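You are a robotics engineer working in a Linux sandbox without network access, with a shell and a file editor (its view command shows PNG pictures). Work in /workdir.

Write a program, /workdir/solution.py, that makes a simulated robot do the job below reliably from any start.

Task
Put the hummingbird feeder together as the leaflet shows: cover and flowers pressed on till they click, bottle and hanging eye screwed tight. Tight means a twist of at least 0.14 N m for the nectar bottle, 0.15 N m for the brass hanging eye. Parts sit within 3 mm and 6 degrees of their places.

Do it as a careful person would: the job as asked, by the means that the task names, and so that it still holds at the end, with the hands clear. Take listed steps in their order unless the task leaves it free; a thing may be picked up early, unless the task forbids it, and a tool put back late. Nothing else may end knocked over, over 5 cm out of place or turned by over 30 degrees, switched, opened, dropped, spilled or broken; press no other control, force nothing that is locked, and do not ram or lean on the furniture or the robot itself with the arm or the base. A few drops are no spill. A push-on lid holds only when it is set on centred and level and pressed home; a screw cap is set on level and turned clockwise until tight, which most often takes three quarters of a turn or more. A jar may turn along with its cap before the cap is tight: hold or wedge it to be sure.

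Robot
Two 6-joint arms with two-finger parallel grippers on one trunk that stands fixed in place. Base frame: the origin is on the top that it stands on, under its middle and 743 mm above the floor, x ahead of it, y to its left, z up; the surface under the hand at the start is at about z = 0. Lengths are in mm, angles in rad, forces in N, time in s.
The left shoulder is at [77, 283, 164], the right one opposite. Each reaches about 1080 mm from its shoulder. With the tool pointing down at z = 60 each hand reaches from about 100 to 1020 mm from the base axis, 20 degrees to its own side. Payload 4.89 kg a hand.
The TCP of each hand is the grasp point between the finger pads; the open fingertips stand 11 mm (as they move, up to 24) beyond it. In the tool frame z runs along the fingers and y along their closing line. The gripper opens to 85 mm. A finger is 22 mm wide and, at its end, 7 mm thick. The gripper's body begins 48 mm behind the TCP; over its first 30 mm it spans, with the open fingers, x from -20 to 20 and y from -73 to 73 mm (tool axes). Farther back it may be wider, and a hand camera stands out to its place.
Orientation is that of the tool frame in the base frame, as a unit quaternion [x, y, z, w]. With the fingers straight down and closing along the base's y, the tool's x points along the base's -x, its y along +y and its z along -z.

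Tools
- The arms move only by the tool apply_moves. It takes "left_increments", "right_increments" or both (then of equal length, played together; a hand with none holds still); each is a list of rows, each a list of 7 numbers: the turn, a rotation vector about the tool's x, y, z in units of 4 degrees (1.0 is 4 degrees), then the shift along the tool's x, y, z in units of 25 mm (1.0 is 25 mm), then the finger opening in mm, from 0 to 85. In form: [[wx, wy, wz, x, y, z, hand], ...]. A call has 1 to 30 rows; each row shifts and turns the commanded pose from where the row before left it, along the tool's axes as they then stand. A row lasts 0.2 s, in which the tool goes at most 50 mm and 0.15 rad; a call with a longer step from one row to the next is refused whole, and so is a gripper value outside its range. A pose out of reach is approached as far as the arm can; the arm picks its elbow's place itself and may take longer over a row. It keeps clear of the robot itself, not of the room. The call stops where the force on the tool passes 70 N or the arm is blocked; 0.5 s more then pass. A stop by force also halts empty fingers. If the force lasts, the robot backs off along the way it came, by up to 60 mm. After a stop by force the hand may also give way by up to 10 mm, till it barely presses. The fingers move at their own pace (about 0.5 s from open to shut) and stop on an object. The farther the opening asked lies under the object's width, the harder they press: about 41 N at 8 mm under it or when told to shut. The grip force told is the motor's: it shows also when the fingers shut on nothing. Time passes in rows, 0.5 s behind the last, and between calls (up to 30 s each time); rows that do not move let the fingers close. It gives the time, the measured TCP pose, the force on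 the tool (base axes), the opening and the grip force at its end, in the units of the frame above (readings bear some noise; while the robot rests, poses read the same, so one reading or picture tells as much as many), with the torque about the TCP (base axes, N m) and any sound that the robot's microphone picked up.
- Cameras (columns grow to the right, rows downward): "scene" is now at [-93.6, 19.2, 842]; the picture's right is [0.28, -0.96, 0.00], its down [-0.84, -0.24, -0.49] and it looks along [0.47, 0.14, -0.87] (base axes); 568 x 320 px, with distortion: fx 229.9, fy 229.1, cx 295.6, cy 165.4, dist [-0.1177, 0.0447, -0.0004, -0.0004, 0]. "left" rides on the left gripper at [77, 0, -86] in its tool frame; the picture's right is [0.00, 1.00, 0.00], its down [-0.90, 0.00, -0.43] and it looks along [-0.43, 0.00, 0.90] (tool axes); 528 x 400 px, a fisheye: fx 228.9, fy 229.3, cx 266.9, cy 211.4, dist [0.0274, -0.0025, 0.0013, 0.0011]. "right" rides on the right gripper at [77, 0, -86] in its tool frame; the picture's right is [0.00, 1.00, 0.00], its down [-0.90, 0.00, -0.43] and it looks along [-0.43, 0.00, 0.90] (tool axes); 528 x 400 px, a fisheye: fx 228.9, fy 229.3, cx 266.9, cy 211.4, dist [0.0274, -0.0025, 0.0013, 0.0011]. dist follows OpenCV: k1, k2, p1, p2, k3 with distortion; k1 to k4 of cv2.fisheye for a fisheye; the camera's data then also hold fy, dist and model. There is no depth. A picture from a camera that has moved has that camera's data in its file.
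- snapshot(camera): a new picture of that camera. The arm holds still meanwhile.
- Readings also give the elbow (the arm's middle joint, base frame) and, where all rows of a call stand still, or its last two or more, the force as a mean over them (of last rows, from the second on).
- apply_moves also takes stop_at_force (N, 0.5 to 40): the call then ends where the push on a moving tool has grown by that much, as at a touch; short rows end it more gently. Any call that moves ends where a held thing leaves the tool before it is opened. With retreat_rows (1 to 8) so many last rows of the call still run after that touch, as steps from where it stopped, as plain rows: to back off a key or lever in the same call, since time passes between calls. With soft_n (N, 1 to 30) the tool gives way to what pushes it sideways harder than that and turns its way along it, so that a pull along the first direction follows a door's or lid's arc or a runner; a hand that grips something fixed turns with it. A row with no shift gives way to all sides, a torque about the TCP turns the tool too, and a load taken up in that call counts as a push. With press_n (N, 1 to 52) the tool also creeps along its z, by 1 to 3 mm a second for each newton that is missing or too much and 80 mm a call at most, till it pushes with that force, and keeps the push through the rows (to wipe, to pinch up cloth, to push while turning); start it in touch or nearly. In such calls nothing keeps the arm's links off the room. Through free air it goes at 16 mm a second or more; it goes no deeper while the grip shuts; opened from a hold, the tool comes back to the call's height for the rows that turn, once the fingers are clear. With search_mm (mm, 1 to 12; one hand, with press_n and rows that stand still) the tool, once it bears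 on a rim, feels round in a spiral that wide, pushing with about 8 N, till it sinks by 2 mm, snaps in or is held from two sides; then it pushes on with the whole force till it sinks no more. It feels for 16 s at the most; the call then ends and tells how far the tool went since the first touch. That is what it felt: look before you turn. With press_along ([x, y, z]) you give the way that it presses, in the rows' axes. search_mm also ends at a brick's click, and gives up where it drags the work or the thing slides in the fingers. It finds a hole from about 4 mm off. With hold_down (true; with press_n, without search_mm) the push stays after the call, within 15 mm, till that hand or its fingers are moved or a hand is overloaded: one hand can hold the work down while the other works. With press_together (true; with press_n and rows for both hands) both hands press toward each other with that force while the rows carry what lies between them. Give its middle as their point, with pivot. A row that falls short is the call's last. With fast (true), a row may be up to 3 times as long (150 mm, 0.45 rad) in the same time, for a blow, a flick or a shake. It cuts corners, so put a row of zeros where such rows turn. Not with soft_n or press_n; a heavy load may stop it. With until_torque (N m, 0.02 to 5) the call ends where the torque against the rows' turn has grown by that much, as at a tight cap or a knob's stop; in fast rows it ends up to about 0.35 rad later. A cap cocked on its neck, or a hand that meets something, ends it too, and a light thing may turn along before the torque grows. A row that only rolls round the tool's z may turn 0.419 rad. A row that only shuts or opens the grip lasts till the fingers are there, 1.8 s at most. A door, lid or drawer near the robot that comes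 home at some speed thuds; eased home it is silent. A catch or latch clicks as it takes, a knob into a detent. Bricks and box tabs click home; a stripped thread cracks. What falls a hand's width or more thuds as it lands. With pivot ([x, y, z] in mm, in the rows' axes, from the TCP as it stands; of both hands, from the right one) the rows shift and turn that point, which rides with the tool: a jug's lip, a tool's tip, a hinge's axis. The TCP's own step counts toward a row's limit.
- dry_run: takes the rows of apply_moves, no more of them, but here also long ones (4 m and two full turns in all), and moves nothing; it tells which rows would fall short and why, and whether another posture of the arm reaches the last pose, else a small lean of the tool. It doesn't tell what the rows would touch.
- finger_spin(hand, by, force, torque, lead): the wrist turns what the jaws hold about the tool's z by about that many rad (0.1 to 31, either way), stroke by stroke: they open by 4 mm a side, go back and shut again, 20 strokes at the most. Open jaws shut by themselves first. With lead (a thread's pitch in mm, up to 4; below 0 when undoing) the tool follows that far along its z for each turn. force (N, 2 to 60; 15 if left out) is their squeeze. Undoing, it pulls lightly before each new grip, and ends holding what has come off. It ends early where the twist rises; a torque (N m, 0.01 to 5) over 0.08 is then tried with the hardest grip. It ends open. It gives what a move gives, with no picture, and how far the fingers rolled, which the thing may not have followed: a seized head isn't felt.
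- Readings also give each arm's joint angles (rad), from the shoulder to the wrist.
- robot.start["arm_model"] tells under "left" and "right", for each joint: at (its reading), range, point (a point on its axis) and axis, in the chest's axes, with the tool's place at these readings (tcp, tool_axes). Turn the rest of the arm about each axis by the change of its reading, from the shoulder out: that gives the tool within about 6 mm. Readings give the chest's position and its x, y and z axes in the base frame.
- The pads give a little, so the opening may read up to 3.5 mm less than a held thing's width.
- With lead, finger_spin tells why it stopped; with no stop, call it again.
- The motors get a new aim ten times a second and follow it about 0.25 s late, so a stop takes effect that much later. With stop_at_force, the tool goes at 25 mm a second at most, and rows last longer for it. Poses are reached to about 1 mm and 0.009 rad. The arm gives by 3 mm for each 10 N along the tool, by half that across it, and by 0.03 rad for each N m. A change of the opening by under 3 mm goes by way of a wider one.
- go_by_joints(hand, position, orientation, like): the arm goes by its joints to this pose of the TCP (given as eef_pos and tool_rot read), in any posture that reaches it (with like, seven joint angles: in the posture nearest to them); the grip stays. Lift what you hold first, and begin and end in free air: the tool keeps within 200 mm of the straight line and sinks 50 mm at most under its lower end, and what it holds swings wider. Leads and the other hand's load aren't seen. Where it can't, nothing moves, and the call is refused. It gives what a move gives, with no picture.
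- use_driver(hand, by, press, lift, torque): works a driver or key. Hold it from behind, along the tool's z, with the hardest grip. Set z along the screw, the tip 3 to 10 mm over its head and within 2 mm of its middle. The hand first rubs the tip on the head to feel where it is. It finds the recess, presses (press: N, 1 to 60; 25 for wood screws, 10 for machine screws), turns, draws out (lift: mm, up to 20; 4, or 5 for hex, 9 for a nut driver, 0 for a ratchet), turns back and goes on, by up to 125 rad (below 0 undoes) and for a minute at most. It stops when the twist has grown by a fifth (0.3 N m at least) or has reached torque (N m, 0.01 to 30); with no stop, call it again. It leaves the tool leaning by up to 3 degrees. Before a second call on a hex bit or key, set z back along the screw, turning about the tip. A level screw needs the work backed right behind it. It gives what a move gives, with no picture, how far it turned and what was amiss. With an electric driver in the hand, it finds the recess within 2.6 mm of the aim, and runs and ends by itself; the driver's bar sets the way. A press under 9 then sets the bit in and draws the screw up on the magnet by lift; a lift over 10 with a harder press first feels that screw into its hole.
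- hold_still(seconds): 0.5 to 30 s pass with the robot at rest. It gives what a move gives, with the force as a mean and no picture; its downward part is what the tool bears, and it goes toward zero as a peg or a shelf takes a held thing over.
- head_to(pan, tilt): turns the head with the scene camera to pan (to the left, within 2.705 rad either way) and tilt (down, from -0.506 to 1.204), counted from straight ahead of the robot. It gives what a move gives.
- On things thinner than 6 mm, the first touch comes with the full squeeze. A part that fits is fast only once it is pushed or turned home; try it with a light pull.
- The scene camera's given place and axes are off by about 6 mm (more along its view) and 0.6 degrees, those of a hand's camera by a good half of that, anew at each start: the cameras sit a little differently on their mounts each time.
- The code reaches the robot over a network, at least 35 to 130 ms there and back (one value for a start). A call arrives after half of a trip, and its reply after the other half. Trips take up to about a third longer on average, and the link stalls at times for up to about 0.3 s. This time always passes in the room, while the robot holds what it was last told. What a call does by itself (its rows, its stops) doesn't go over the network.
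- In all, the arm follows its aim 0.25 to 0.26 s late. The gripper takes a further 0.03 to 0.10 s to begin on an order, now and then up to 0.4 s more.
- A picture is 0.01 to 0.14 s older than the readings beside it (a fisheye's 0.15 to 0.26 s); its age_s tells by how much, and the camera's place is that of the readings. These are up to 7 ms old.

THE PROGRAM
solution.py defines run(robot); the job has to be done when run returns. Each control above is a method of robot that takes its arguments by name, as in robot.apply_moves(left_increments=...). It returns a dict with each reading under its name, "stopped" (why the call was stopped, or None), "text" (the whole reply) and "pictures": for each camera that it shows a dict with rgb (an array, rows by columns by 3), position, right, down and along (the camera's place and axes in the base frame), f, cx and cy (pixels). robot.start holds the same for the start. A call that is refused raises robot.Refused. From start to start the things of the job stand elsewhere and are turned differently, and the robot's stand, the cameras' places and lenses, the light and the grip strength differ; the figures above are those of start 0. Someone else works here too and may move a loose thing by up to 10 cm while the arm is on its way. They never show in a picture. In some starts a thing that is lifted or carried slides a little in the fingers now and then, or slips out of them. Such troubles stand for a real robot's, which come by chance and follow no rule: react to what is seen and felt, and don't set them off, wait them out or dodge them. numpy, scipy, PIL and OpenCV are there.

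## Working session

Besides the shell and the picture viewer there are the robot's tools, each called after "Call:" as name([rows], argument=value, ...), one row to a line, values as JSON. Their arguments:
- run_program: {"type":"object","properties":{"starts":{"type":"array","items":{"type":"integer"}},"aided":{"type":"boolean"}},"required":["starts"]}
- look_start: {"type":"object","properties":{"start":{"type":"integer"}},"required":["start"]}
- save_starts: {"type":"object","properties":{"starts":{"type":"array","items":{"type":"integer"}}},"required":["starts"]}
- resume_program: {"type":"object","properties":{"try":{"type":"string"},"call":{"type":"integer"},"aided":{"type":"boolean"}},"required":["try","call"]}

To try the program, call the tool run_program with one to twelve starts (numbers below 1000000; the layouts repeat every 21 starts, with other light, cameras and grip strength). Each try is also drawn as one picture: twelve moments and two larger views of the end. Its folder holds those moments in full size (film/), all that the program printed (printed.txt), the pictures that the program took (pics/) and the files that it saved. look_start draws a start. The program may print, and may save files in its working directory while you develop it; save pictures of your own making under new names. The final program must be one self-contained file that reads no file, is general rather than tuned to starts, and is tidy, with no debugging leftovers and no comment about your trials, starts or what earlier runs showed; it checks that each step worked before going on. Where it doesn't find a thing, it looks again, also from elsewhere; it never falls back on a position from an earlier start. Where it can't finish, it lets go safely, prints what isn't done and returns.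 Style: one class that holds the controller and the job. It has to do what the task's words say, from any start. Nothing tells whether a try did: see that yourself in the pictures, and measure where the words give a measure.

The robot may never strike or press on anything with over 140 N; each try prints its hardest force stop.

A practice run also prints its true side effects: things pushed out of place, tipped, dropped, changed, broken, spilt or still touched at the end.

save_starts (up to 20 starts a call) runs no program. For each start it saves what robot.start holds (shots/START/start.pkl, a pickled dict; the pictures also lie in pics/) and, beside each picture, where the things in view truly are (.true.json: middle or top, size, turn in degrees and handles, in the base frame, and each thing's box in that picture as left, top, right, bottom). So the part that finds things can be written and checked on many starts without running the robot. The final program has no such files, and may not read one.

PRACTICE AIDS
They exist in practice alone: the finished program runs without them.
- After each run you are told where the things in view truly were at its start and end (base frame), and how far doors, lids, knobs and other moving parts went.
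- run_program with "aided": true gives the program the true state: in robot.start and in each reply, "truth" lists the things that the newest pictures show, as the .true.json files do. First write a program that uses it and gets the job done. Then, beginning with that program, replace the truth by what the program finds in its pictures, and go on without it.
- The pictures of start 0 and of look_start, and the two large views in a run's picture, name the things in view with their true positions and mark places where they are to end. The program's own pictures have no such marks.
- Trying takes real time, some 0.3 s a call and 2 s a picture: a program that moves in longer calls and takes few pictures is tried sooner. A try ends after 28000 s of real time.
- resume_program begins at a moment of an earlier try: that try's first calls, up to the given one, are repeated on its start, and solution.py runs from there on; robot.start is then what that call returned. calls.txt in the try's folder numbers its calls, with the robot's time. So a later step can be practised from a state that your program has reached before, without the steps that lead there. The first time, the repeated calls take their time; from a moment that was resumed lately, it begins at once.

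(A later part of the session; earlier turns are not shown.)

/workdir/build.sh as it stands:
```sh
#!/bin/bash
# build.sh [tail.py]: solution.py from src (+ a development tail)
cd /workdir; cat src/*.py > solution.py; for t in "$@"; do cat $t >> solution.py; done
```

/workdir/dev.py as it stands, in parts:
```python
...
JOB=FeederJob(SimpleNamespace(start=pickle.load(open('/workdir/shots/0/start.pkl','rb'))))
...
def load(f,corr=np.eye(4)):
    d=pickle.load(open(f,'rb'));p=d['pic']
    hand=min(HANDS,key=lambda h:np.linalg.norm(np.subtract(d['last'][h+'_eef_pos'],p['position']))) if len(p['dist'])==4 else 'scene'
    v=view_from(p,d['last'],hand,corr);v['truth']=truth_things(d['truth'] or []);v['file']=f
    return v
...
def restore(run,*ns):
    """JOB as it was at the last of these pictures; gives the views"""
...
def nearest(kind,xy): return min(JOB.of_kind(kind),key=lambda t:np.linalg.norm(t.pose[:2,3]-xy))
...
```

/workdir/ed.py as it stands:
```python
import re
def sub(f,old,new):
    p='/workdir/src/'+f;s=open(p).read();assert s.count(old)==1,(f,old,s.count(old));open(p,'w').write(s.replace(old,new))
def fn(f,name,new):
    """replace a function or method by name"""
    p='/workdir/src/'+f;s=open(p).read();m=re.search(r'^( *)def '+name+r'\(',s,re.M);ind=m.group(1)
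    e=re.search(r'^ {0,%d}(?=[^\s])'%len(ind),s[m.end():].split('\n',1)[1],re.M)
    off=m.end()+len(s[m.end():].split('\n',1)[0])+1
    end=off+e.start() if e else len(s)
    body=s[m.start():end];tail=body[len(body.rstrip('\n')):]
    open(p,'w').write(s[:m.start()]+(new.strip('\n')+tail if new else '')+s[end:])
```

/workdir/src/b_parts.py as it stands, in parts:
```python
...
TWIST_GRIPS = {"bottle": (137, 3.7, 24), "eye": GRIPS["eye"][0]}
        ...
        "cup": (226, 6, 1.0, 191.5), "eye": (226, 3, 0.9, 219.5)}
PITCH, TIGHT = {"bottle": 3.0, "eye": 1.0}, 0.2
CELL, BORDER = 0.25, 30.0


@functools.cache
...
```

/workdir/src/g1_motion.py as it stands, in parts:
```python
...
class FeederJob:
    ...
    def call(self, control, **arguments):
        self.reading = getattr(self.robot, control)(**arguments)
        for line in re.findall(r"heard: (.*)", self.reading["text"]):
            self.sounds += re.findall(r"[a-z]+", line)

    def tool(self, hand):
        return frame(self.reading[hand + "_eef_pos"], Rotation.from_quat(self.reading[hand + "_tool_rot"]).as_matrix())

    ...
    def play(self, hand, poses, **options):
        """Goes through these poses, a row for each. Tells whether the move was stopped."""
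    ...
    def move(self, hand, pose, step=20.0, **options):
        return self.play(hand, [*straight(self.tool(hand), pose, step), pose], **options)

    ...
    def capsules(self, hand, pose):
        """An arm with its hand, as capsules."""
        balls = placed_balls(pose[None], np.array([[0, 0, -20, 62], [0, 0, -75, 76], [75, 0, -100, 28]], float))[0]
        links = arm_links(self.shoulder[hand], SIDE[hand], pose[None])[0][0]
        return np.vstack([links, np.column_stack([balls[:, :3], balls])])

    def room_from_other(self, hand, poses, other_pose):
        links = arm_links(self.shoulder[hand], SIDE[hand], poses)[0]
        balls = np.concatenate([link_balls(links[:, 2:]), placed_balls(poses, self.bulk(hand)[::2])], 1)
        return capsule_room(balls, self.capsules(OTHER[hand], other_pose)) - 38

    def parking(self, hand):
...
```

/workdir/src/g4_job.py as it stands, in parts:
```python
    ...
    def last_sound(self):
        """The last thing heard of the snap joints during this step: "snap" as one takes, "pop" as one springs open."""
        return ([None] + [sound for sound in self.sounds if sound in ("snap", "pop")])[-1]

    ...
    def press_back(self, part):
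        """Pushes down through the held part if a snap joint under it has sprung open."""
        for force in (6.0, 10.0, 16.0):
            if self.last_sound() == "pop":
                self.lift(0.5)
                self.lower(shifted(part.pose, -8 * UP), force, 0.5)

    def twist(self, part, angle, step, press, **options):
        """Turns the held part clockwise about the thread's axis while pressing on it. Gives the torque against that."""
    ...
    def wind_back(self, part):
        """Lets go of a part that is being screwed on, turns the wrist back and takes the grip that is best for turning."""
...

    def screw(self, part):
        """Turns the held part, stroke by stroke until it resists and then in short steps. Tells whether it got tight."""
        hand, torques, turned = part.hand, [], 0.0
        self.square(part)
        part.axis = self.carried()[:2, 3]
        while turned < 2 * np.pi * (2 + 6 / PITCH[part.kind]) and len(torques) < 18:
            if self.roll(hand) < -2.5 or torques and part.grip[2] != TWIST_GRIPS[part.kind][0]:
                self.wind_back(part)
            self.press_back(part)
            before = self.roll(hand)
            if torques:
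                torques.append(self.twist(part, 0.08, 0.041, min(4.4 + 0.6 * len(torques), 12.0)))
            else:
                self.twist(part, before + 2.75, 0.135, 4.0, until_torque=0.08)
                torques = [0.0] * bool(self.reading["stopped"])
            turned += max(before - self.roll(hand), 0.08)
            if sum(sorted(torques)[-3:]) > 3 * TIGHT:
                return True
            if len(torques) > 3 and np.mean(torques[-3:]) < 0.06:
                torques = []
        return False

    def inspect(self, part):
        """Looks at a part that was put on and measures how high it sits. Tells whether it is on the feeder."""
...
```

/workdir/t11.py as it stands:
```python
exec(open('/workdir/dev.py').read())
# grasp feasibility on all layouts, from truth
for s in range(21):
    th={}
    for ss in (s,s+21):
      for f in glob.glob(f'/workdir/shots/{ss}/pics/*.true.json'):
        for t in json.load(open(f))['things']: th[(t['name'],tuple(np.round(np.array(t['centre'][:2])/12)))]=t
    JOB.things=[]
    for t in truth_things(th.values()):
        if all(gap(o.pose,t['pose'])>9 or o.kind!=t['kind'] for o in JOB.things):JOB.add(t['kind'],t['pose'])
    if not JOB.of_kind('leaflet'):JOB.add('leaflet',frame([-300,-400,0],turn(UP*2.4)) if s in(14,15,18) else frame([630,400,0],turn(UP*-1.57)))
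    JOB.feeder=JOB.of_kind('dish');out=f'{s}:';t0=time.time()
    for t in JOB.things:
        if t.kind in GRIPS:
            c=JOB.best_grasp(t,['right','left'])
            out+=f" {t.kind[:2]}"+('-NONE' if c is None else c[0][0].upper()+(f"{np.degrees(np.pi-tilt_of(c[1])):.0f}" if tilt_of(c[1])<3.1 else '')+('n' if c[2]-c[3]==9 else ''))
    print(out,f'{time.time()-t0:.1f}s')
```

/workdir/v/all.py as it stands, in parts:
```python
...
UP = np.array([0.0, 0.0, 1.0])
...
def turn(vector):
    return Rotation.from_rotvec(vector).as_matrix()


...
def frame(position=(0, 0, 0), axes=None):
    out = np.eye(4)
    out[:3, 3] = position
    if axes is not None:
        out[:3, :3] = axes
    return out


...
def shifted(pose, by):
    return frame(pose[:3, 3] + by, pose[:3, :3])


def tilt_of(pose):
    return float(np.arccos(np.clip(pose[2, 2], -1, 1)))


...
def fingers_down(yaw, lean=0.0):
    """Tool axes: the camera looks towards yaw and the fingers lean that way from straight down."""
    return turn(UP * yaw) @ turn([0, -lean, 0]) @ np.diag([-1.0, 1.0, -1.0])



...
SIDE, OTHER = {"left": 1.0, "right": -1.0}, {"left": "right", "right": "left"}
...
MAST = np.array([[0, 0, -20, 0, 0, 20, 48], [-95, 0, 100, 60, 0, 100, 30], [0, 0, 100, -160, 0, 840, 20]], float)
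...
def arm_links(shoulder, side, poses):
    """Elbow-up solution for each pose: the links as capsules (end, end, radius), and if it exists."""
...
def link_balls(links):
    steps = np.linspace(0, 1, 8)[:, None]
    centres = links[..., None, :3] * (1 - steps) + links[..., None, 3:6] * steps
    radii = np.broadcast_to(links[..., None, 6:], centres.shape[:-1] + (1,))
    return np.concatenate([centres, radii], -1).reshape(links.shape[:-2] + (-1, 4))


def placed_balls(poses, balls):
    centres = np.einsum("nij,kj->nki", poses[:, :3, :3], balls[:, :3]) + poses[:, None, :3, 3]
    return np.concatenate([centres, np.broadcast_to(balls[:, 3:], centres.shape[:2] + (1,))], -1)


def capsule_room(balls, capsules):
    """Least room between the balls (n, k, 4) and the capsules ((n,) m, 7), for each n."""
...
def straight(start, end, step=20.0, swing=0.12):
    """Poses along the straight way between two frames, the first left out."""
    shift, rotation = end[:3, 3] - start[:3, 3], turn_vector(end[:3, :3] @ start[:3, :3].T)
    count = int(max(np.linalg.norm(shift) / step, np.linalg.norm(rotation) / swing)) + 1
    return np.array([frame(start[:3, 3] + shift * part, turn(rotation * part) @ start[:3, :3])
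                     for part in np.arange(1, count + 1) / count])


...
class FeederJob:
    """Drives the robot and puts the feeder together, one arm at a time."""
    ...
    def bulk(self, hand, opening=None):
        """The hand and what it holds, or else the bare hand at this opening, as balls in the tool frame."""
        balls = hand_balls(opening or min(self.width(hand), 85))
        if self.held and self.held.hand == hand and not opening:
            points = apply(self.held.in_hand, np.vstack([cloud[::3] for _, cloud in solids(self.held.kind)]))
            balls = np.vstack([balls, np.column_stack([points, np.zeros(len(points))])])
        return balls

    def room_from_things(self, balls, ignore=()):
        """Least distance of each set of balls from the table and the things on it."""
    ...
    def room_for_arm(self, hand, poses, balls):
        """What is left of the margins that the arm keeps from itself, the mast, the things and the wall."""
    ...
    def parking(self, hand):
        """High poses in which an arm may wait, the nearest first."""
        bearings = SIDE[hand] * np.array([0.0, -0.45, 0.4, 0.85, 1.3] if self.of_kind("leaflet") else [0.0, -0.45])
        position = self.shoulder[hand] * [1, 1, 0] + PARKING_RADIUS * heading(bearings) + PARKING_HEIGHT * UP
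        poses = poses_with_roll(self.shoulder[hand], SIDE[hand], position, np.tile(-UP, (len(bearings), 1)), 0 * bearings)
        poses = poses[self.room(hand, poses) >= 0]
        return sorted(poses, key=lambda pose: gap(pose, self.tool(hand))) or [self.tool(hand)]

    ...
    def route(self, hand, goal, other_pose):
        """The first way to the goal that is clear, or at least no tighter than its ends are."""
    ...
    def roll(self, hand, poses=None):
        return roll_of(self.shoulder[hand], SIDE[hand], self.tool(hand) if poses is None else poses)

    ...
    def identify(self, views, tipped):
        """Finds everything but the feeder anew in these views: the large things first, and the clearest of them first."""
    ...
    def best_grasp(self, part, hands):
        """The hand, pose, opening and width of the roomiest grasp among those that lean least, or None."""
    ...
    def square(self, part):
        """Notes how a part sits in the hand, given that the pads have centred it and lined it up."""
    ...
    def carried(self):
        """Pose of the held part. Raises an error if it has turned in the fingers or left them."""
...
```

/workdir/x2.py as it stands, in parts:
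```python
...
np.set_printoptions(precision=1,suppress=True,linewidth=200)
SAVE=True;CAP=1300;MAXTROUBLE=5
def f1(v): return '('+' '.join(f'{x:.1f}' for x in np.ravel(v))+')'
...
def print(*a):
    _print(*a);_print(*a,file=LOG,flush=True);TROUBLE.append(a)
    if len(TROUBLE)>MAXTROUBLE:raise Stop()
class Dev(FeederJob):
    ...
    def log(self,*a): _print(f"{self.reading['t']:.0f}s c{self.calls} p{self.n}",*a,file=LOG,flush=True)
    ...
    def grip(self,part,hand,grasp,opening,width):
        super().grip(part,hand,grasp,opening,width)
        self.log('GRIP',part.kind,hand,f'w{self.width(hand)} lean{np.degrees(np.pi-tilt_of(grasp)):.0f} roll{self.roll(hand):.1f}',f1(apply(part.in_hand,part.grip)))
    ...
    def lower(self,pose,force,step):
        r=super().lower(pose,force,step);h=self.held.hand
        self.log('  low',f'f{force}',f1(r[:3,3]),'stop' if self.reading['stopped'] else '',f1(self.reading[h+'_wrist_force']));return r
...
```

```bash
cd /workdir; python3 - <<'E'
exec(open('ed.py').read())
sub('g1_motion.py','''        return capsule_room(balls, self.capsules(OTHER[hand], other_pose)) - 38
''','''        other = self.capsules(OTHER[hand], other_pose)
        return np.minimum(capsule_room(balls, other[:3]) - 16, capsule_room(balls, other[3:]) - 38)
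''')
E
python3 t11.py
cat > x4.py <<'E'


import traceback
np.set_printoptions(precision=2,suppress=True,linewidth=200)
LOG=open('log.txt','w')
def P(*a):print(*a);print(*a,file=LOG,flush=True)
class Exp(FeederJob):
    def __init__(self,robot):
        self.robot,self.reading=robot,robot.start;self.sounds=[];self.command={'left':robot.start['left_opening'],'right':0.}
    def truth(self,tag):
        r=self.robot.snapshot(camera='scene')
        P(tag,[(x['name'].split()[-1],x['yaw'],x['centre'],x['tilt']) for x in r['truth'] if x['name'].split()[-1] in('dish','cover','bottle','eye')],self.sounds);self.sounds=[]
    def ft(self):return f"z{self.tool('right')[2,3]:.1f} F{np.array(self.reading['right_wrist_force'])} T{np.array(self.reading['right_ft_torque'])} {self.reading['stopped'] and 'stop'}"
    def tw(self,a,n,press,**kw):
        t=self.tool('right');self.play('right',[frame(t[:3,3],turn(-UP*a*k/n)@t[:3,:3]) for k in range(1,n+1)],press_n=press,**kw)
        return self.reading['right_ft_torque'][2]
    def run(self):
        h='right';self.truth('start');self.call('hold_still',seconds=1.0);P('rest',self.ft())
        z0=self.tool(h)
        for up in (2.5,5,9):
            self.move(h,shifted(z0,up*UP),1.5);self.call('hold_still',seconds=2.0);P('lifted',up,self.ft());self.truth('up')
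            self.play(h,straight(self.tool(h),shifted(z0,-5*UP),0.5),stop_at_force=6.0);P('lowered',self.ft());s='snap' in self.sounds;self.truth('down')
            if s:break
        for press,kw in((3.,{}),(5.,{}),(5.,{'soft_n':1.}),(6.5,{'soft_n':1.})):
            out=[]
            for k in range(6):
                T=self.tw(.08,2,press,**kw);F=self.reading['right_wrist_force'];out.append(f'{T:.2f}({np.hypot(*F[:2]):.1f},{F[2]:.1f})')
            P(press,kw,*out);self.truth('tw')
        self.tw(.04,1,5.,hold_down=True);out=[]
        for k in range(6):
            self.call('hold_still',seconds=0.5);out.append(f"{self.reading['right_ft_torque'][2]:.2f}({self.reading['right_wrist_force'][2]:.1f})")
        P('held',*out);P(self.reading['text'][:900])
        out=[]
        for k in range(14):out.append(f'{self.tw(-.1,2,5.):.2f}')
        P('undo',*out);self.truth('undone')
def run(robot):
    try:Exp(robot).run()
    except Exception:P(traceback.format_exc()[-1500:])
E
./build.sh x4.py
```

```text
0: roR11 cuR coR flR flR flL flR boR eyR 2.2s
1: roL cuR coR flR flR flR flR boR eyL 2.1s
2: roL cuR11 coR flR flR flR flR boR eyR 2.5s
3: roL cuR coR flR flR flR flR11 boR eyR 2.4s
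4: roR11 cuR coR flL11 flL flR34 flL boR eyR 2.9s
5: roL cuR11 coR flR flR flR flR boR eyR23 2.7s
6: roL11 cuR coR flR flR flR flR boR eyR 2.3s
7: roL cuR11 coR flR flR flR flR boR eyL 2.1s
8: roL cuR coR flL flR flR flR boR eyR 1.9s
9: roL cuR11 coR flR flR flR flR boR eyR 1.3s
10: roL cuR coR11 flR flR flR flR boR eyR 1.4s
11: roL cuR23 coR flR flR flR flR boR eyR 2.0s
12: roL cuL coR flR flR flR flR boR eyR 2.0s
13: roL cuR11 coR flR flR flR flR boR eyL 2.2s
14: roR cuL coR flR flR flR flR boR eyR34 2.6s
15: roR cuR coR flR flR flR flR boR eyR34 2.6s
16: roL11 cuR coR flR flR flR flR boR eyR 2.4s
17: roL11 cuR coR flR flR flR flR boR eyL 2.3s
18: roR cuR coR flR flR flR flR boR eyR 2.2s
19: roL cuR23 coR flR flR flR flR boR eyL 2.5s
20: roL cuR coR flR flR flR flR boR eyR 1.6s
```

Call:
resume_program(try="024_start3", call=245, aided=true)

```text
start 3: the program ran to its end; ended at 563 s after 67 calls; force stops 0; side effects: none; picture: runs/025_start3/film.png
truly, at the start (base frame, mm): nectar dish middle [330.0, 32.0, 15.0], turned 3.0 degrees; copper rain roof middle [299.0, 527.0, 18.0], turned -56.0 degrees; ant moat cup middle [247.0, 348.0, 14.0], turned -88.0 degrees; feeder cover middle [136.0, 231.0, 14.0], turned -84.0 degrees; feeding flower middle [372.0, 163.0, 10.0], turned 178.0 degrees; feeding flower middle [176.0, 45.0, 10.0], turned 141.0 degrees; feeding flower middle [152.0, 106.0, 10.0], turned -40.0 degrees; feeding flower middle [148.0, -35.0, 10.0], turned -62.0 degrees; nectar bottle middle [221.0, -193.0, 96.0], turned 52.0 degrees; brass hanging eye middle [389.0, 242.0, 23.0], turned -149.0 degrees; leaflet middle [611.0, 308.0, 133.0], turned -97.0 degrees; drying block middle [308.0, -186.0, 10.0], turned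 -113.0 degrees
truly, at the end (base frame, mm): nectar dish middle [330.0, 31.0, 15.0], turned -27.0 degrees; copper rain roof middle [299.0, 527.0, 18.0], turned -56.0 degrees; ant moat cup middle [247.0, 348.0, 14.0], turned -88.0 degrees; feeder cover middle [329.0, 31.0, 38.0], turned -117.0 degrees; feeding flower middle [372.0, 163.0, 10.0], turned 178.0 degrees; feeding flower middle [176.0, 45.0, 10.0], turned 141.0 degrees; feeding flower middle [152.0, 106.0, 10.0], turned -40.0 degrees; feeding flower middle [148.0, -35.0, 10.0], turned -62.0 degrees; nectar bottle middle [329.0, 31.0, 131.0], turned -150.0 degrees; brass hanging eye middle [389.0, 242.0, 23.0], turned -149.0 degrees; leaflet middle [611.0, 308.0, 133.0], turned -97.0 degrees
.0], 0), ('cover', -115.0, [331.0, 34.0, 37.0], 0), ('bottle', -148.0, [331.0, 34.0, 130.0], 0), ('eye', -149.0, [389.0, 242.0, 23.0], 0)] []
3.0 {} 0.01(0.3,-0.6) 0.00(0.3,-0.2) 0.00(0.9,-0.1) 0.00(0.3,1.0) 0.00(0.3,0.2) -0.02(0.4,0.0)
tw [('dish', -26.0, [330.0, 34.0, 16.0], 1), ('cover', -115.0, [329.0, 34.0, 39.0], 2), ('bottle', -148.0, [325.0, 34.0, 132.0], 2), ('eye', -149.0, [389.0, 242.0, 23.0], 0)] ['pop']
5.0 {} 0.01(0.7,-0.5) 0.01(0.9,0.4) 0.00(0.3,-1.2) 0.01(0.6,1.3) 0.00(1.2,0.2) -0.03(0.4,0.1)
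tw [('dish', -24.0, [327.0, 34.0, 19.0], 4), ('cover', -114.0, [323.0, 33.0, 43.0], 6), ('bottle', -147.0, [314.0, 29.0, 136.0], 6), ('eye', -149.0, [389.0, 242.0, 23.0], 0)] []
5.0 {'soft_n': 1.0} -0.02(1.5,-0.2) 0.03(0.6,0.3) -0.02(0.5,0.7) 0.02(0.5,-0.7) -0.01(0.5,-0.6) 0.00(2.3,4.6)
tw [('dish', -24.0, [324.0, 33.0, 23.0], 8), ('cover', -113.0, [318.0, 32.0, 45.0], 9), ('bottle', -147.0, [305.0, 27.0, 138.0], 9), ('eye', -149.0, [389.0, 242.0, 23.0], 0)] []
6.5 {'soft_n': 1.0} 0.03(0.1,6.8) 0.04(2.5,9.2) 0.00(5.0,8.8) -0.03(5.8,11.1) -0.04(6.8,10.8) -0.04(4.1,6.8)
tw [('dish', -24.0, [326.0, 34.0, 15.0], 0), ('cover', -115.0, [325.0, 33.0, 40.0], 3), ('bottle', -148.0, [324.0, 29.0, 133.0], 3), ('eye', -149.0, [389.0, 242.0, 23.0], 0)] []
held 0.01(5.2) -0.06(6.5) 0.00(5.8) -0.01(5.0) -0.04(3.7) -0.01(4.6)
t: 547.8
left_eef_pos: [607.9, 109.2, 485.3]
left_tool_rot: [0.769, 0.639, -0.038, 0.004]
left_wrist_force: [-0.4, -1.3, -0.4]
left_mean force: [-0.15, 0.06, 0.0]
left_ft_torque: [0.0, -0.03, -0.03]
left_opening: 41.1
left_grip_force: 0.0
left_joint angles: [0.276, 0.414, 0.0, 0.689, 1.066, 1.504, -1.482]
left_elbow: [223.4, 366.5, 553.0]
right_eef_pos: [314.9, 268.1, 25.6]
right_tool_rot: [0.833, 0.541, 0.111, 0.02]
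right_wrist_force: [-1.7, 2.0, 4.6]
right_mean force: [-1.61, 2.22, 4.25]
right_still pressing with: 5
right_ft_torque: [0.04, 0.05, -0.01]
right_opening: 0.0
right_grip_force: 22.6
right_joint angles: [1.08, 0.712, 0.0, 1.522, 2.41, 1.714, 3.056]
right_elbow: [185.5, -174.1, 487.9]
the right forearm leant on something, up to 11 N
chest position: [-0.1, -0.2, 164.0]
chest axes: [[1.0, 0.0, 0.0002], [0.0, 1.0, 0.0], [-0.0002, 0.0, 1.0]]
head pan, tilt: [0.201, 1.201]
hardest 
undo 0.01 0.03 0.04 -0.01 0.00 0.00 -0.01 0.01 -0.01 0.01 -0.01 0.00 -0.02 -0.02
undone [('dish', -27.0, [330.0, 31.0, 15.0], 0), ('cover', -117.0, [329.0, 31.0, 38.0], 0), ('bottle', -150.0, [329.0, 31.0, 131.0], 0), ('eye', -149.0, [389.0, 242.0, 23.0], 0)] []
```

```bash
cd /workdir
python3 - <<'E'
exec(open('ed.py').read())
fn('g4_job.py','screw','''
    def screw(self, part):
        """Turns the held part, stroke by stroke until it resists and then in short steps. Tells whether it got tight."""
        hand, torques, turned, press = part.hand, [], 0.0, SCREWING_PRESS[part.kind]
        self.square(part)
        part.axis = self.carried()[:2, 3]
        while turned < 2 * np.pi * (2 + 6 / PITCH[part.kind]) and len(torques) < 22:
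            if self.roll(hand) < -2.5 or torques and part.grip[2] != TWIST_GRIPS[part.kind][0]:
                self.wind_back(part)
            before = self.roll(hand)
            if torques:
                torques.append(self.twist(part, 0.08, 0.041, press + 0.8 + 0.2 * len(torques)))
            else:
                self.twist(part, before + 2.75, 0.135, press, until_torque=0.08)
                torques = [0.0] * bool(self.reading["stopped"])
            turned += max(before - self.roll(hand), 0.08)
            self.press_back(part)
            if sum(sorted(torques)[-3:]) > 3 * TIGHT or sum(torques[-7:]) > 7 * 0.9 * TIGHT:
                return True
            if len(torques) > 3 and np.mean(torques[-3:]) < 0.06:
                torques = []
        return False
''')
sub('b_parts.py','''PITCH, TIGHT = {"bottle": 3.0, "eye": 1.0}, 0.2
''','''PITCH, TIGHT = {"bottle": 3.0, "eye": 1.0}, 0.2
# A push keeps the dish from turning along; with too much of it, any sideways load pries the cover off.
SCREWING_PRESS = {"bottle": 4.0, "eye": 3.0}
''')
E
cat > x4.py <<'E'
class Dev(Dev):
    def tr(self,tag):
        r=self.robot.snapshot(camera='scene')
        self.log('X',tag,[(x['name'].split()[-1],x['yaw'],x['centre'][2],x['tilt']) for x in r['truth'] if x['name'].split()[-1] in('dish','cover','bottle','eye')])
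    def screw(self,part):
        r=super().screw(part)
        if part.kind!='eye' or getattr(self,'done',0):return r
        self.done=1;h=part.hand;tw=lambda a,p,**k:FeederJob.twist(self,part,a,.041,p,**k)
        mf=lambda:(self.call('hold_still',seconds=2.0),f1(self.reading[h+'_mean force']))[1]
        self.tr('tight')
        if self.roll(h)<-1:self.wind_back(part)
        for press,kw in((3.,{}),(5.,{}),(5.,{'soft_n':1.})):
            out=[]
            for k in range(6):
                T=tw(.08,press,**kw);F=self.reading[h+'_wrist_force'];out.append(f'{T:.2f}({np.hypot(*F[:2]):.1f},{F[2]:.1f})')
            self.log('X',press,kw,*out);self.tr('tw')
        z0=self.tool(h);self.log('X rest',mf())
        self.move(h,shifted(z0,4*UP),1.5);self.log('X lifted',mf());self.tr('up')
        self.lower(shifted(part.pose,-8*UP),4.,.5)
        for k in range(4):
            if self.last_sound()=='pop':break
            t=self.tool(h);self.play(h,[shifted(t,[.5*j*(-1)**k,0,0]) for j in (0,0,0,0,0,0,0,0,1,2,3,3,2,1,0)],press_n=12.+3*k)
        self.tr('popped');z0=self.tool(h)
        for up in (2,4,8):
            self.move(h,shifted(z0,up*UP),1.5);self.log('X lifted',up,mf());self.tr('up')
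            self.lower(shifted(part.pose,-(up+5)*UP),4.,.5);self.tr('down')
            if self.last_sound()=='snap':break
        return r
E
sed -i 's/CAP=1300/CAP=1500/' x2.py; ./build.sh x2.py x4.py; grep -n "mean force" runs/025_start3/log.txt | head -2; python3 -c "
import pickle;d=pickle.load(open('/workdir/runs/024_start3/030.pkl','rb'));print(d['last'].keys())"
```

```text
28:left_mean force: [-0.15, 0.06, 0.0]
37:right_mean force: [-1.61, 2.22, 4.25]
dict_keys(['stopped', 'text', 't', 'left_eef_pos', 'left_tool_rot', 'left_wrist_force', 'left_ft_torque', 'left_opening', 'left_grip_force', 'left_joint angles', 'left_elbow', 'right_eef_pos', 'right_tool_rot', 'right_wrist_force', 'right_ft_torque', 'right_opening', 'right_grip_force', 'right_joint angles', 'right_elbow', "left joints allow a turn about the tool's z of", 'chest position', 'chest axes', 'head pan, tilt', 'truth'])
```

```bash
cd /workdir; sed -i "s/self.reading\[h+'_mean force'\]/self.reading.get(h+'_mean force',self.reading[h+'_wrist_force'])/" x4.py; ./build.sh x2.py x4.py; python3 -c "import ast;ast.parse(open('solution.py').read())"
```

```text
(no output)
```

Call:
run_program(starts=[25], aided=true)

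```text
start 25: the program ran to its end; ended at 575 s after 199 calls; force stops 0; side effects: none; picture: runs/026_start25/film.png
truly, at the start (base frame, mm): nectar dish middle [238.0, 35.0, 15.0], turned -87.0 degrees; copper rain roof middle [211.0, 450.0, 18.0], turned 171.0 degrees; ant moat cup middle [318.0, 315.0, 14.0], turned -141.0 degrees; feeder cover middle [159.0, 260.0, 14.0], turned -102.0 degrees; feeding flower middle [98.0, -183.0, 10.0], turned -146.0 degrees; feeding flower middle [95.0, -50.0, 10.0], turned -170.0 degrees; feeding flower middle [78.0, -208.0, 10.0], turned -102.0 degrees; nectar bottle middle [410.0, -139.0, 96.0], turned -172.0 degrees; brass hanging eye middle [310.0, 205.0, 23.0], turned -93.0 degrees; leaflet middle [504.0, 352.0, 133.0], turned -86.0 degrees
truly, at the end (base frame, mm): nectar dish middle [237.0, 34.0, 15.0], turned -88.0 degrees; ant moat cup middle [318.0, 315.0, 14.0], turned -141.0 degrees; feeder cover middle [237.0, 34.0, 37.0], turned -88.0 degrees; feeding flower middle [124.0, -293.0, 10.0], turned -153.0 degrees; feeding flower middle [238.0, -12.0, 36.0], turned 33.0 degrees; feeding flower middle [96.0, -50.0, 10.0], turned -164.0 degrees; feeding flower middle [235.0, 80.0, 36.0], turned -52.0 degrees; nectar bottle middle [410.0, -139.0, 96.0], turned -172.0 degrees; brass hanging eye middle [310.0, 205.0, 23.0], turned -93.0 degrees; drying block middle [205.0, -165.0, 10.0], turned -90.0 degrees
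Trying again: the fingers did not shut on the feeder cover
Trying again: no free spot for the feeding flower
While setting a part down: no free spot for the feeding flower
While setting a part down: no free spot for the feeding flower
While setting a part down: no free spot for the feeding flower
Trying again: the fingers did not shut on the feeding flower
capped
```

```bash
cd /workdir; cat runs/026_start25/log.txt
```

```text
54s c24 p10 SURVEY [] cov(155,262) blo(202,-167) dis(238,33) roo(207,451) lea(510,354 y-86) cup(316,314) bot(412,-141) flo(98,-183) eye(308,205) flo(123,-297) flo(93,-51) flo(75,-210)
80s c27 p11  feeder True (237.5 33.0) moved0.4 err(-0.5 -2.0 0.0) t0 dyaw-0
85s c29 p12  feeder True (236.4 34.6) moved1.9 err(-1.6 -0.4 -0.0) t0 dyaw-0
88s c31 p13  feeder True (239.7 36.9) moved4.0 err(1.7 1.9 -0.0) t0 dyaw-2
93s c33 p14  feeder True (239.1 36.8) moved0.6 err(1.1 1.8 -0.0) t0 dyaw-0
93s c33 p14 CAL right (-1.4 0.2 8.0) (-1.0 -0.1 -1.9) err(-0.2 0.6 -0.0) t0 dyaw-0
99s c35 p15  rec cover 1 True (160.0 260.2 0.0) tilt0 moved1.7 err(1.0 0.2 -0.6) t0 dyaw-0
106s c39 p16  rec cover 2 True (159.4 260.2 0.0) tilt0 moved0.6 err(0.4 0.2 -0.6) t0 dyaw-0
Trying again: the fingers did not shut on the feeder cover
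120s c47 p17  rec cover 1 True (64.0 232.9 -0.0) tilt0 moved99.2 err(0.0 0.9 -0.6) t0 dyaw0
122s c49 p18  rec cover 2 True (63.9 233.1 0.0) tilt0 moved0.2 err(-0.1 1.1 -0.6) t0 dyaw0
132s c54 p18 GRIP cover right w38.6 lean0 roll-0.0 (-0.6 0.0 15.9)
136s c57 p19  held cover shift (0.0 -0.0 0.1) deg (-0.1 -0.2 0.1) err(-0.0 1.1 -0.1) t0 dyaw0
136s c57 p19  feeder True (238.1 36.5) moved0.9 err(0.1 1.5 -0.0) t0 dyaw-0
139s c58 p19 FEEL cover (238.1 36.5 23.0)
145s c61 p19   low f4.0 (238.1 36.4 24.4) stop (-0.5 0.0 0.5)
147s c62 p19 HEARD ['snap']
147s c62 p19   low f4.0 (237.8 35.8 23.0) stop (0.7 0.3 0.6)
153s c66 p20  feeder True (237.6 35.6) moved1.0 err(-0.4 0.6 -0.6) t0 dyaw1
153s c66 p20 INSPECT cover True 0.1 err(-0.4 0.6 -0.5) t0 dyaw1 real160 [('dish', -87.0), ('cover', -88.0)]
164s c68 p21  rec flower 1 True (94.6 -48.9 -0.0) tilt0 moved2.9 err(-0.4 1.1 0.2) t0
169s c71 p22  rec flower 2 True (94.5 -48.8 -0.0) tilt0 moved0.2 err(-0.5 1.2 0.2) t0
179s c75 p22 GRIP flower right w28.1 lean34 roll1.7 (4.0 0.0 22.9)
181s c77 p23  held flower shift (-0.2 0.1 -1.2) deg (0.0 0.1 -0.0) err(-1.4 1.0 0.1) t1
Trying again: no free spot for the feeding flower
212s c79 p24  held flower shift (0.0 0.1 -0.2) deg (-0.0 0.1 0.0) err(-1.4 0.8 0.2) t1
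While setting a part down: no free spot for the feeding flower
243s c81 p25  held flower shift (0.4 -0.0 -0.3) deg (-0.0 0.1 0.0) err(-1.1 0.5 0.3) t1
While setting a part down: no free spot for the feeding flower
274s c83 p26  held flower shift (0.0 0.0 -0.2) deg (-0.0 0.3 0.0) err(-1.0 0.3 0.5) t1
While setting a part down: no free spot for the feeding flower
306s c84 p26   low f3.0 (95.5 -49.3 0.9) stop (0.8 0.5 1.0)
325s c90 p27  feeder True (241.2 37.5) moved4.1 err(3.2 2.5 -0.6) t0 dyaw1
330s c92 p28  feeder True (237.0 32.3) moved6.7 err(-1.0 -2.7 -0.6) t0 dyaw1
334s c94 p29  feeder True (233.4 35.1) moved4.6 err(-4.6 0.1 -0.6) t0 dyaw0
338s c96 p30  feeder True (236.4 39.8) moved5.5 err(-1.6 4.8 -0.6) t0 dyaw1
338s c96 p30 CAL left (3.7 -1.2 4.8) (-0.8 0.2 1.1) err(-0.7 1.2 0.0) t0 dyaw-0
343s c98 p31  rec flower 1 True (98.0 -182.1 20.5) tilt180 moved1.1 err(0.0 0.9 0.3) t180
376s c100 p32  rec flower 2 True (98.0 -182.2 20.5) tilt180 moved0.1 err(0.0 0.8 0.3) t180
382s c103 p33  rec flower 3 True (97.9 -182.4 20.5) tilt180 moved0.2 err(-0.1 0.6 0.2) t180
392s c108 p33 GRIP flower left w26.7 lean43 roll1.1 (-6.3 0.0 22.9)
394s c110 p34  held flower shift (0.1 0.1 0.4) deg (0.0 -0.1 0.0) err(-0.4 -0.4 -0.7) t180
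407s c114 p34   low f2.5 (406.6 -14.2 14.5) stop (0.6 0.6 1.1)
410s c116 p34 PUT flower (406.6 -14.2 14.5) tilt92
418s c119 p35  rec flower 1 True (399.5 -16.9 3.1) tilt51 moved7.6 err(0.1 1.6 0.6) t51
425s c121 p36  rec flower 2 True (399.3 -17.0 3.1) tilt51 moved0.2 err(-0.1 1.4 0.6) t51
431s c123 p37  rec flower 3 True (399.3 -17.1 3.1) tilt51 moved0.1 err(-0.1 1.3 0.6) t51
440s c126 p37 GRIP flower right w27.6 lean25 roll-0.2 (-0.1 0.0 18.6)
442s c128 p38  held flower shift (0.2 0.2 0.2) deg (-0.0 0.1 0.0) err(1.0 0.2 -0.4) t51
454s c135 p38   low f2.5 (457.1 36.3 -0.2) stop (0.1 0.3 -0.2)
458s c137 p38 PUT flower (457.1 36.3 -0.2) tilt0
460s c139 p39  rec flower 1 True (457.8 36.9 0.0) tilt0 moved1.0 err(0.8 0.9 0.3) t0
463s c141 p40  rec flower 2 True (457.3 36.8 -0.0) tilt0 moved0.5 err(0.3 0.8 0.2) t0
473s c146 p40 GRIP flower right w27.7 lean0 roll-0.1 (0.1 0.0 19.0)
478s c149 p41  held flower shift (0.2 0.3 0.1) deg (-0.0 -0.0 0.0) err(-0.1 0.9 -0.4) t0
478s c149 p41  feeder True (238.0 36.1) moved0.7 err(-0.0 1.1 -0.6) t0 dyaw0
480s c150 p41 FEEL flower (240.0 -9.9 25.0)
487s c153 p41   low f4.0 (239.0 -10.2 27.1)  (1.2 -0.5 -0.3)
489s c154 p41 HEARD ['snap']
489s c154 p41   low f4.0 (238.3 -9.8 24.9) stop (-0.2 0.0 0.5)
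494s c158 p42  feeder True (236.7 36.2) moved1.3 err(-0.3 1.2 -0.6) t0 dyaw-0
494s c158 p42 INSPECT flower True 0.7 err(0.3 1.2 -0.0) t0 real3018 [('dish', -88.0), ('cover', -88.0)]
506s c161 p43  rec flower 1 True (76.2 -207.1 0.0) tilt0 moved3.0 err(-0.8 -0.1 0.3) t0
512s c164 p44  rec flower 2 True (76.5 -206.1 0.0) tilt0 moved1.1 err(-0.5 0.9 0.3) t0
521s c167 p44 GRIP flower left w26.9 lean0 roll-0.5 (-0.1 0.0 19.4)
528s c170 p45  held flower shift (-0.4 0.7 -0.6) deg (0.0 0.1 -0.0) err(-0.1 0.5 -0.1) t0
528s c170 p45  feeder True (236.7 36.4) moved0.2 err(-0.3 1.4 -0.6) t0 dyaw-0
530s c171 p45 FEEL flower (235.3 82.4 25.0)
536s c173 p45   low f4.0 (235.5 81.7 27.1)  (0.4 0.6 1.2)
537s c174 p45 HEARD ['snap']
537s c174 p45   low f4.0 (235.5 81.0 25.7) stop (-0.9 -0.2 -0.3)
542s c178 p46  feeder True (236.8 35.3) moved1.1 err(-0.2 1.3 -0.6) t0 dyaw-1
542s c178 p46 INSPECT flower True 0.9 err(0.6 1.3 0.1) t0 real3061 [('dish', -88.0), ('cover', -88.0)]
546s c180 p47  rec flower 1 True (124.3 -292.9 -0.0) tilt0 moved4.0 err(0.3 0.1 0.2) t0
553s c184 p48  rec flower 2 True (123.9 -292.6 0.0) tilt0 moved0.5 err(-0.1 0.4 0.3) t0
559s c186 p49  rec flower 3 True (123.7 -292.5 0.0) tilt0 moved0.2 err(-0.3 0.5 0.3) t0
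Trying again: the fingers did not shut on the feeding flower
```

View /workdir/runs/026_start25/film.png

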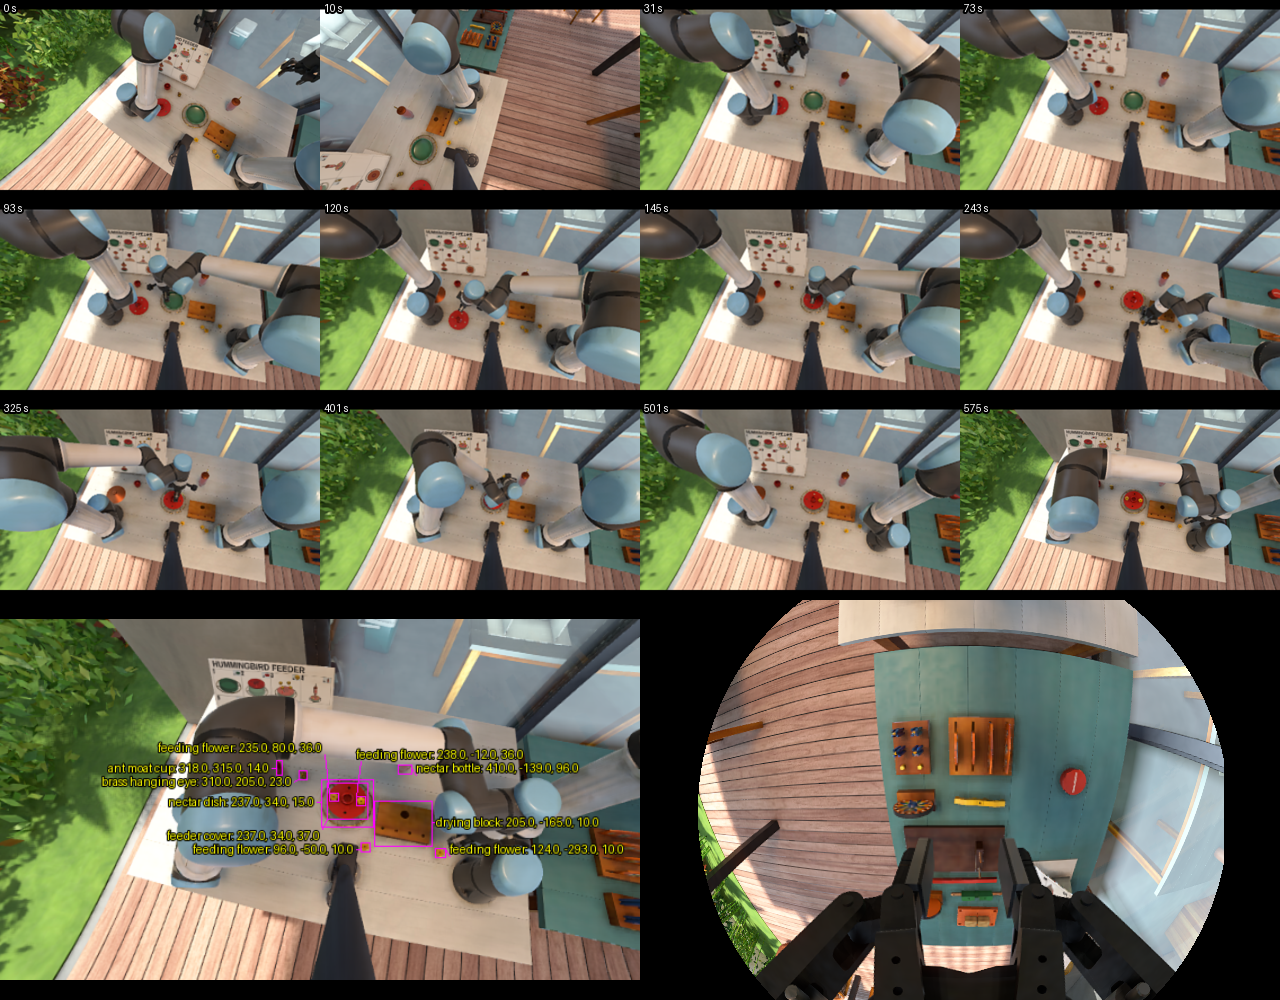

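```bash
cd /workdir; sed -n '184,200p' runs/026_start25/calls.txt | cut -c1-200; cat > t21.py <<'E'
exec(open('/workdir/dev.py').read())
def rooms(hand,poses,other,balls=None):
    links,ex=arm_links(JOB.shoulder[hand],SIDE[hand],poses);balls=JOB.bulk(hand) if balls is None else balls
    arm,tool=link_balls(links[:,2:]),placed_balls(poses,balls);wrist=np.concatenate([link_balls(links[:,5:]),tool],1);whole=np.concatenate([arm,tool],1)
    O=JOB.capsules(OTHER[hand],other)
    return dict(ex=ex*1,own=capsule_room(wrist,links[:,:3])-36,mast=capsule_room(whole,MAST)-34,fore=capsule_room(tool,links[:,3:5])-30,armth=JOB.room_from_things(arm[:,16:])-20,
      th=JOB.room_from_things(tool),o3tool=capsule_room(tool,O[:3]),o3arm=capsule_room(arm,O[:3]),orest=capsule_room(whole,O[3:]),all=JOB.room_for_arm(hand,poses,balls))
def show(d):
    for k,v in d.items():print(' ',k,np.round(v).astype(int))
if __name__=='__main__':
    v=restore('026',49)[0];p=nearest('flower',[124,-293]);print(JOB.tool('left')[:3,3],JOB.tool('right')[:3,3])
    h,g,o,w=JOB.best_grasp(p,['left']);print(h,g[:3,3],np.degrees(np.pi-tilt_of(g)),JOB.roll(h,g))
    show(rooms(h,np.array([g@frame(-b*UP) for b in (75,40,20,0)]),JOB.tool('right')))
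    print([np.round(q[:3,3]) for q in JOB.parking('right')])
    v=restore('026',23)[0];h='right';print(JOB.tool(h),JOB.roll(h))
    t=JOB.tool(h)
    show(rooms(h,np.array([t@frame(-b*UP) for b in (0,20,40,75)]+[shifted(t,z*UP) for z in(20,40,90,160)]),JOB.tool('left')))
    t0=time.time();g=frame([400,-20,90],fingers_down(0,.6));print(JOB.route(h,g,JOB.parking('left')[0]) is None,time.time()-t0)
E
python3 t21.py
```

```text
184 553.4 s snapshot
185 559.0 s apply_moves
186 559.0 s snapshot
187 562.9 s apply_moves
188 563.8 s apply_moves
189 564.6 s apply_moves
190 565.3 s apply_moves
191 566.0 s apply_moves
192 566.8 s apply_moves
193 567.9 s apply_moves
194 568.7 s apply_moves
195 569.4 s apply_moves
196 570.2 s apply_moves
197 571.9 s apply_moves
198 573.0 s apply_moves
199 575.2 s apply_moves
[ 124.2 -292.4  110.6] [ 191.  -894.2  540.9]
left [ 123.93 -292.57   35.47] 1.2074182745060872e-06 -1.3247807672207796
  ex [1 1 1 1]
  own [242 243 243 243]
  mast [44 34 28 21]
  fore [77 77 77 77]
  armth [115  87  71  55]
  th [61 33 16  8]
  o3tool [ 4  5 12 19]
  o3arm [38 25 22 22]
  orest [173 202 219 237]
  all [44 34 28 21]
[array([ 191., -892.,  540.]), array([ 384., -788.,  540.]), array([ 512., -611.,  540.]), array([ 550., -420.,  540.]), array([ 501., -207.,  540.])]
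[[  0.59  -0.71  -0.39 100.9 ]
 [ -0.59  -0.71   0.4  -55.3 ]
 [ -0.56  -0.    -0.83  62.4 ]
 [  0.     0.     0.     1.  ]] 1.7429264688750654
  ex [1 1 1 1 1 1 1 1]
  own [ 34  42  51  71  44  56  87 131]
  mast [  3   3   8  24  -8 -16 -10  37]
  fore [141 141 141 140 141 141 141 141]
  armth [ 79  90 103 125  91 105 141 185]
  th [ 25  41  50  69  45  65 108 154]
  o3tool [381 390 398 414 381 381 381 382]
  o3arm [418 426 435 452 418 419 425 441]
  orest [576 576 573 569 567 556 528 494]
  all [  3   3   8  24  -8 -16 -10  37]
True 2.106492757797241
```

```bash
cd /workdir; cat > t22.py <<'E'
exec(open('/workdir/dev.py').read())
import cProfile,pstats
v=restore('026',23)[0];h='right';g=frame([400,-20,90],fingers_down(0,.6));P=JOB.parking('left')[0]
cProfile.run('JOB.route(h,g,P)','/tmp/p');pstats.Stats('/tmp/p').sort_stats('cumtime').print_stats(14)
V=restore('026',*range(1,11));JOB.feeder=[];JOB.things=[]
cProfile.run('JOB.identify(V,False)','/tmp/p');pstats.Stats('/tmp/p').sort_stats('cumtime').print_stats(14)
E
python3 t22.py | grep -v '^$' | cut -c1-130; nproc
```

```text
Mon Dec 21 22:34:23 2026    /tmp/p
         196003 function calls in 2.255 seconds
   Ordered by: cumulative time
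   List reduced from 168 to 14 due to restriction <14>
   ncalls  tottime  percall  cumtime  percall filename:lineno(function)
        1    0.000    0.000    2.255    2.255 {built-in method builtins.exec}
        1    0.000    0.000    2.255    2.255 <string>:1(<module>)
        1    0.005    0.005    2.255    2.255 /workdir/v/all.py:884(route)
       37    0.001    0.000    1.259    0.034 /workdir/v/all.py:850(room)
       37    0.014    0.000    0.786    0.021 /workdir/v/all.py:836(room_for_arm)
      185    0.394    0.002    0.708    0.004 /workdir/v/all.py:403(capsule_room)
       37    0.005    0.000    0.592    0.016 /workdir/v/all.py:861(room_from_other)
       74    0.033    0.000    0.548    0.007 /workdir/v/all.py:827(room_from_things)
       38    0.001    0.000    0.395    0.010 /workdir/v/all.py:439(routes)
       37    0.052    0.001    0.392    0.011 /workdir/v/all.py:421(swept)
     5075    0.351    0.000    0.351    0.000 {method 'reduce' of 'numpy.ufunc' objects}
      814    0.248    0.000    0.336    0.000 /workdir/v/all.py:163(distance_to)
      148    0.027    0.000    0.282    0.002 /workdir/v/all.py:398(placed_balls)
Mon Dec 21 22:34:47 2026    /tmp/p
         2704886 function calls in 22.763 seconds
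   Ordered by: cumulative time
   List reduced from 199 to 14 due to restriction <14>
   ncalls  tottime  percall  cumtime  percall filename:lineno(function)
        1    0.000    0.000   22.763   22.763 {built-in method builtins.exec}
        1    0.000    0.000   22.763   22.763 <string>:1(<module>)
        1    0.000    0.000   22.763   22.763 /workdir/v/all.py:980(identify)
        8    0.006    0.001   21.341    2.668 /workdir/v/all.py:968(finds)
       16    0.063    0.004   21.331    1.333 /workdir/v/all.py:597(candidates)
     3108    4.196    0.001   15.201    0.005 /workdir/v/all.py:538(likeness)
       69    0.036    0.001   11.756    0.170 /workdir/v/all.py:557(climb)
     2232    0.020    0.000   11.253    0.005 /workdir/v/all.py:617(<lambda>)
    27133    2.930    0.000    4.911    0.000 /workdir/v/all.py:239(project)
     1628    0.415    0.000    2.482    0.002 /workdir/v/all.py:523(window)
     4818    0.412    0.000    1.693    0.000 /workdir/v/all.py:590(resting)
        1    0.001    0.001    1.414    1.414 /workdir/v/all.py:627(find_leaflet)
      170    0.102    0.001    1.298    0.008 /workdir/v/all.py:576(blobs)
   156228    1.274    0.000    1.274    0.000 {method 'reduce' of 'numpy.ufunc' objects}
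2
```

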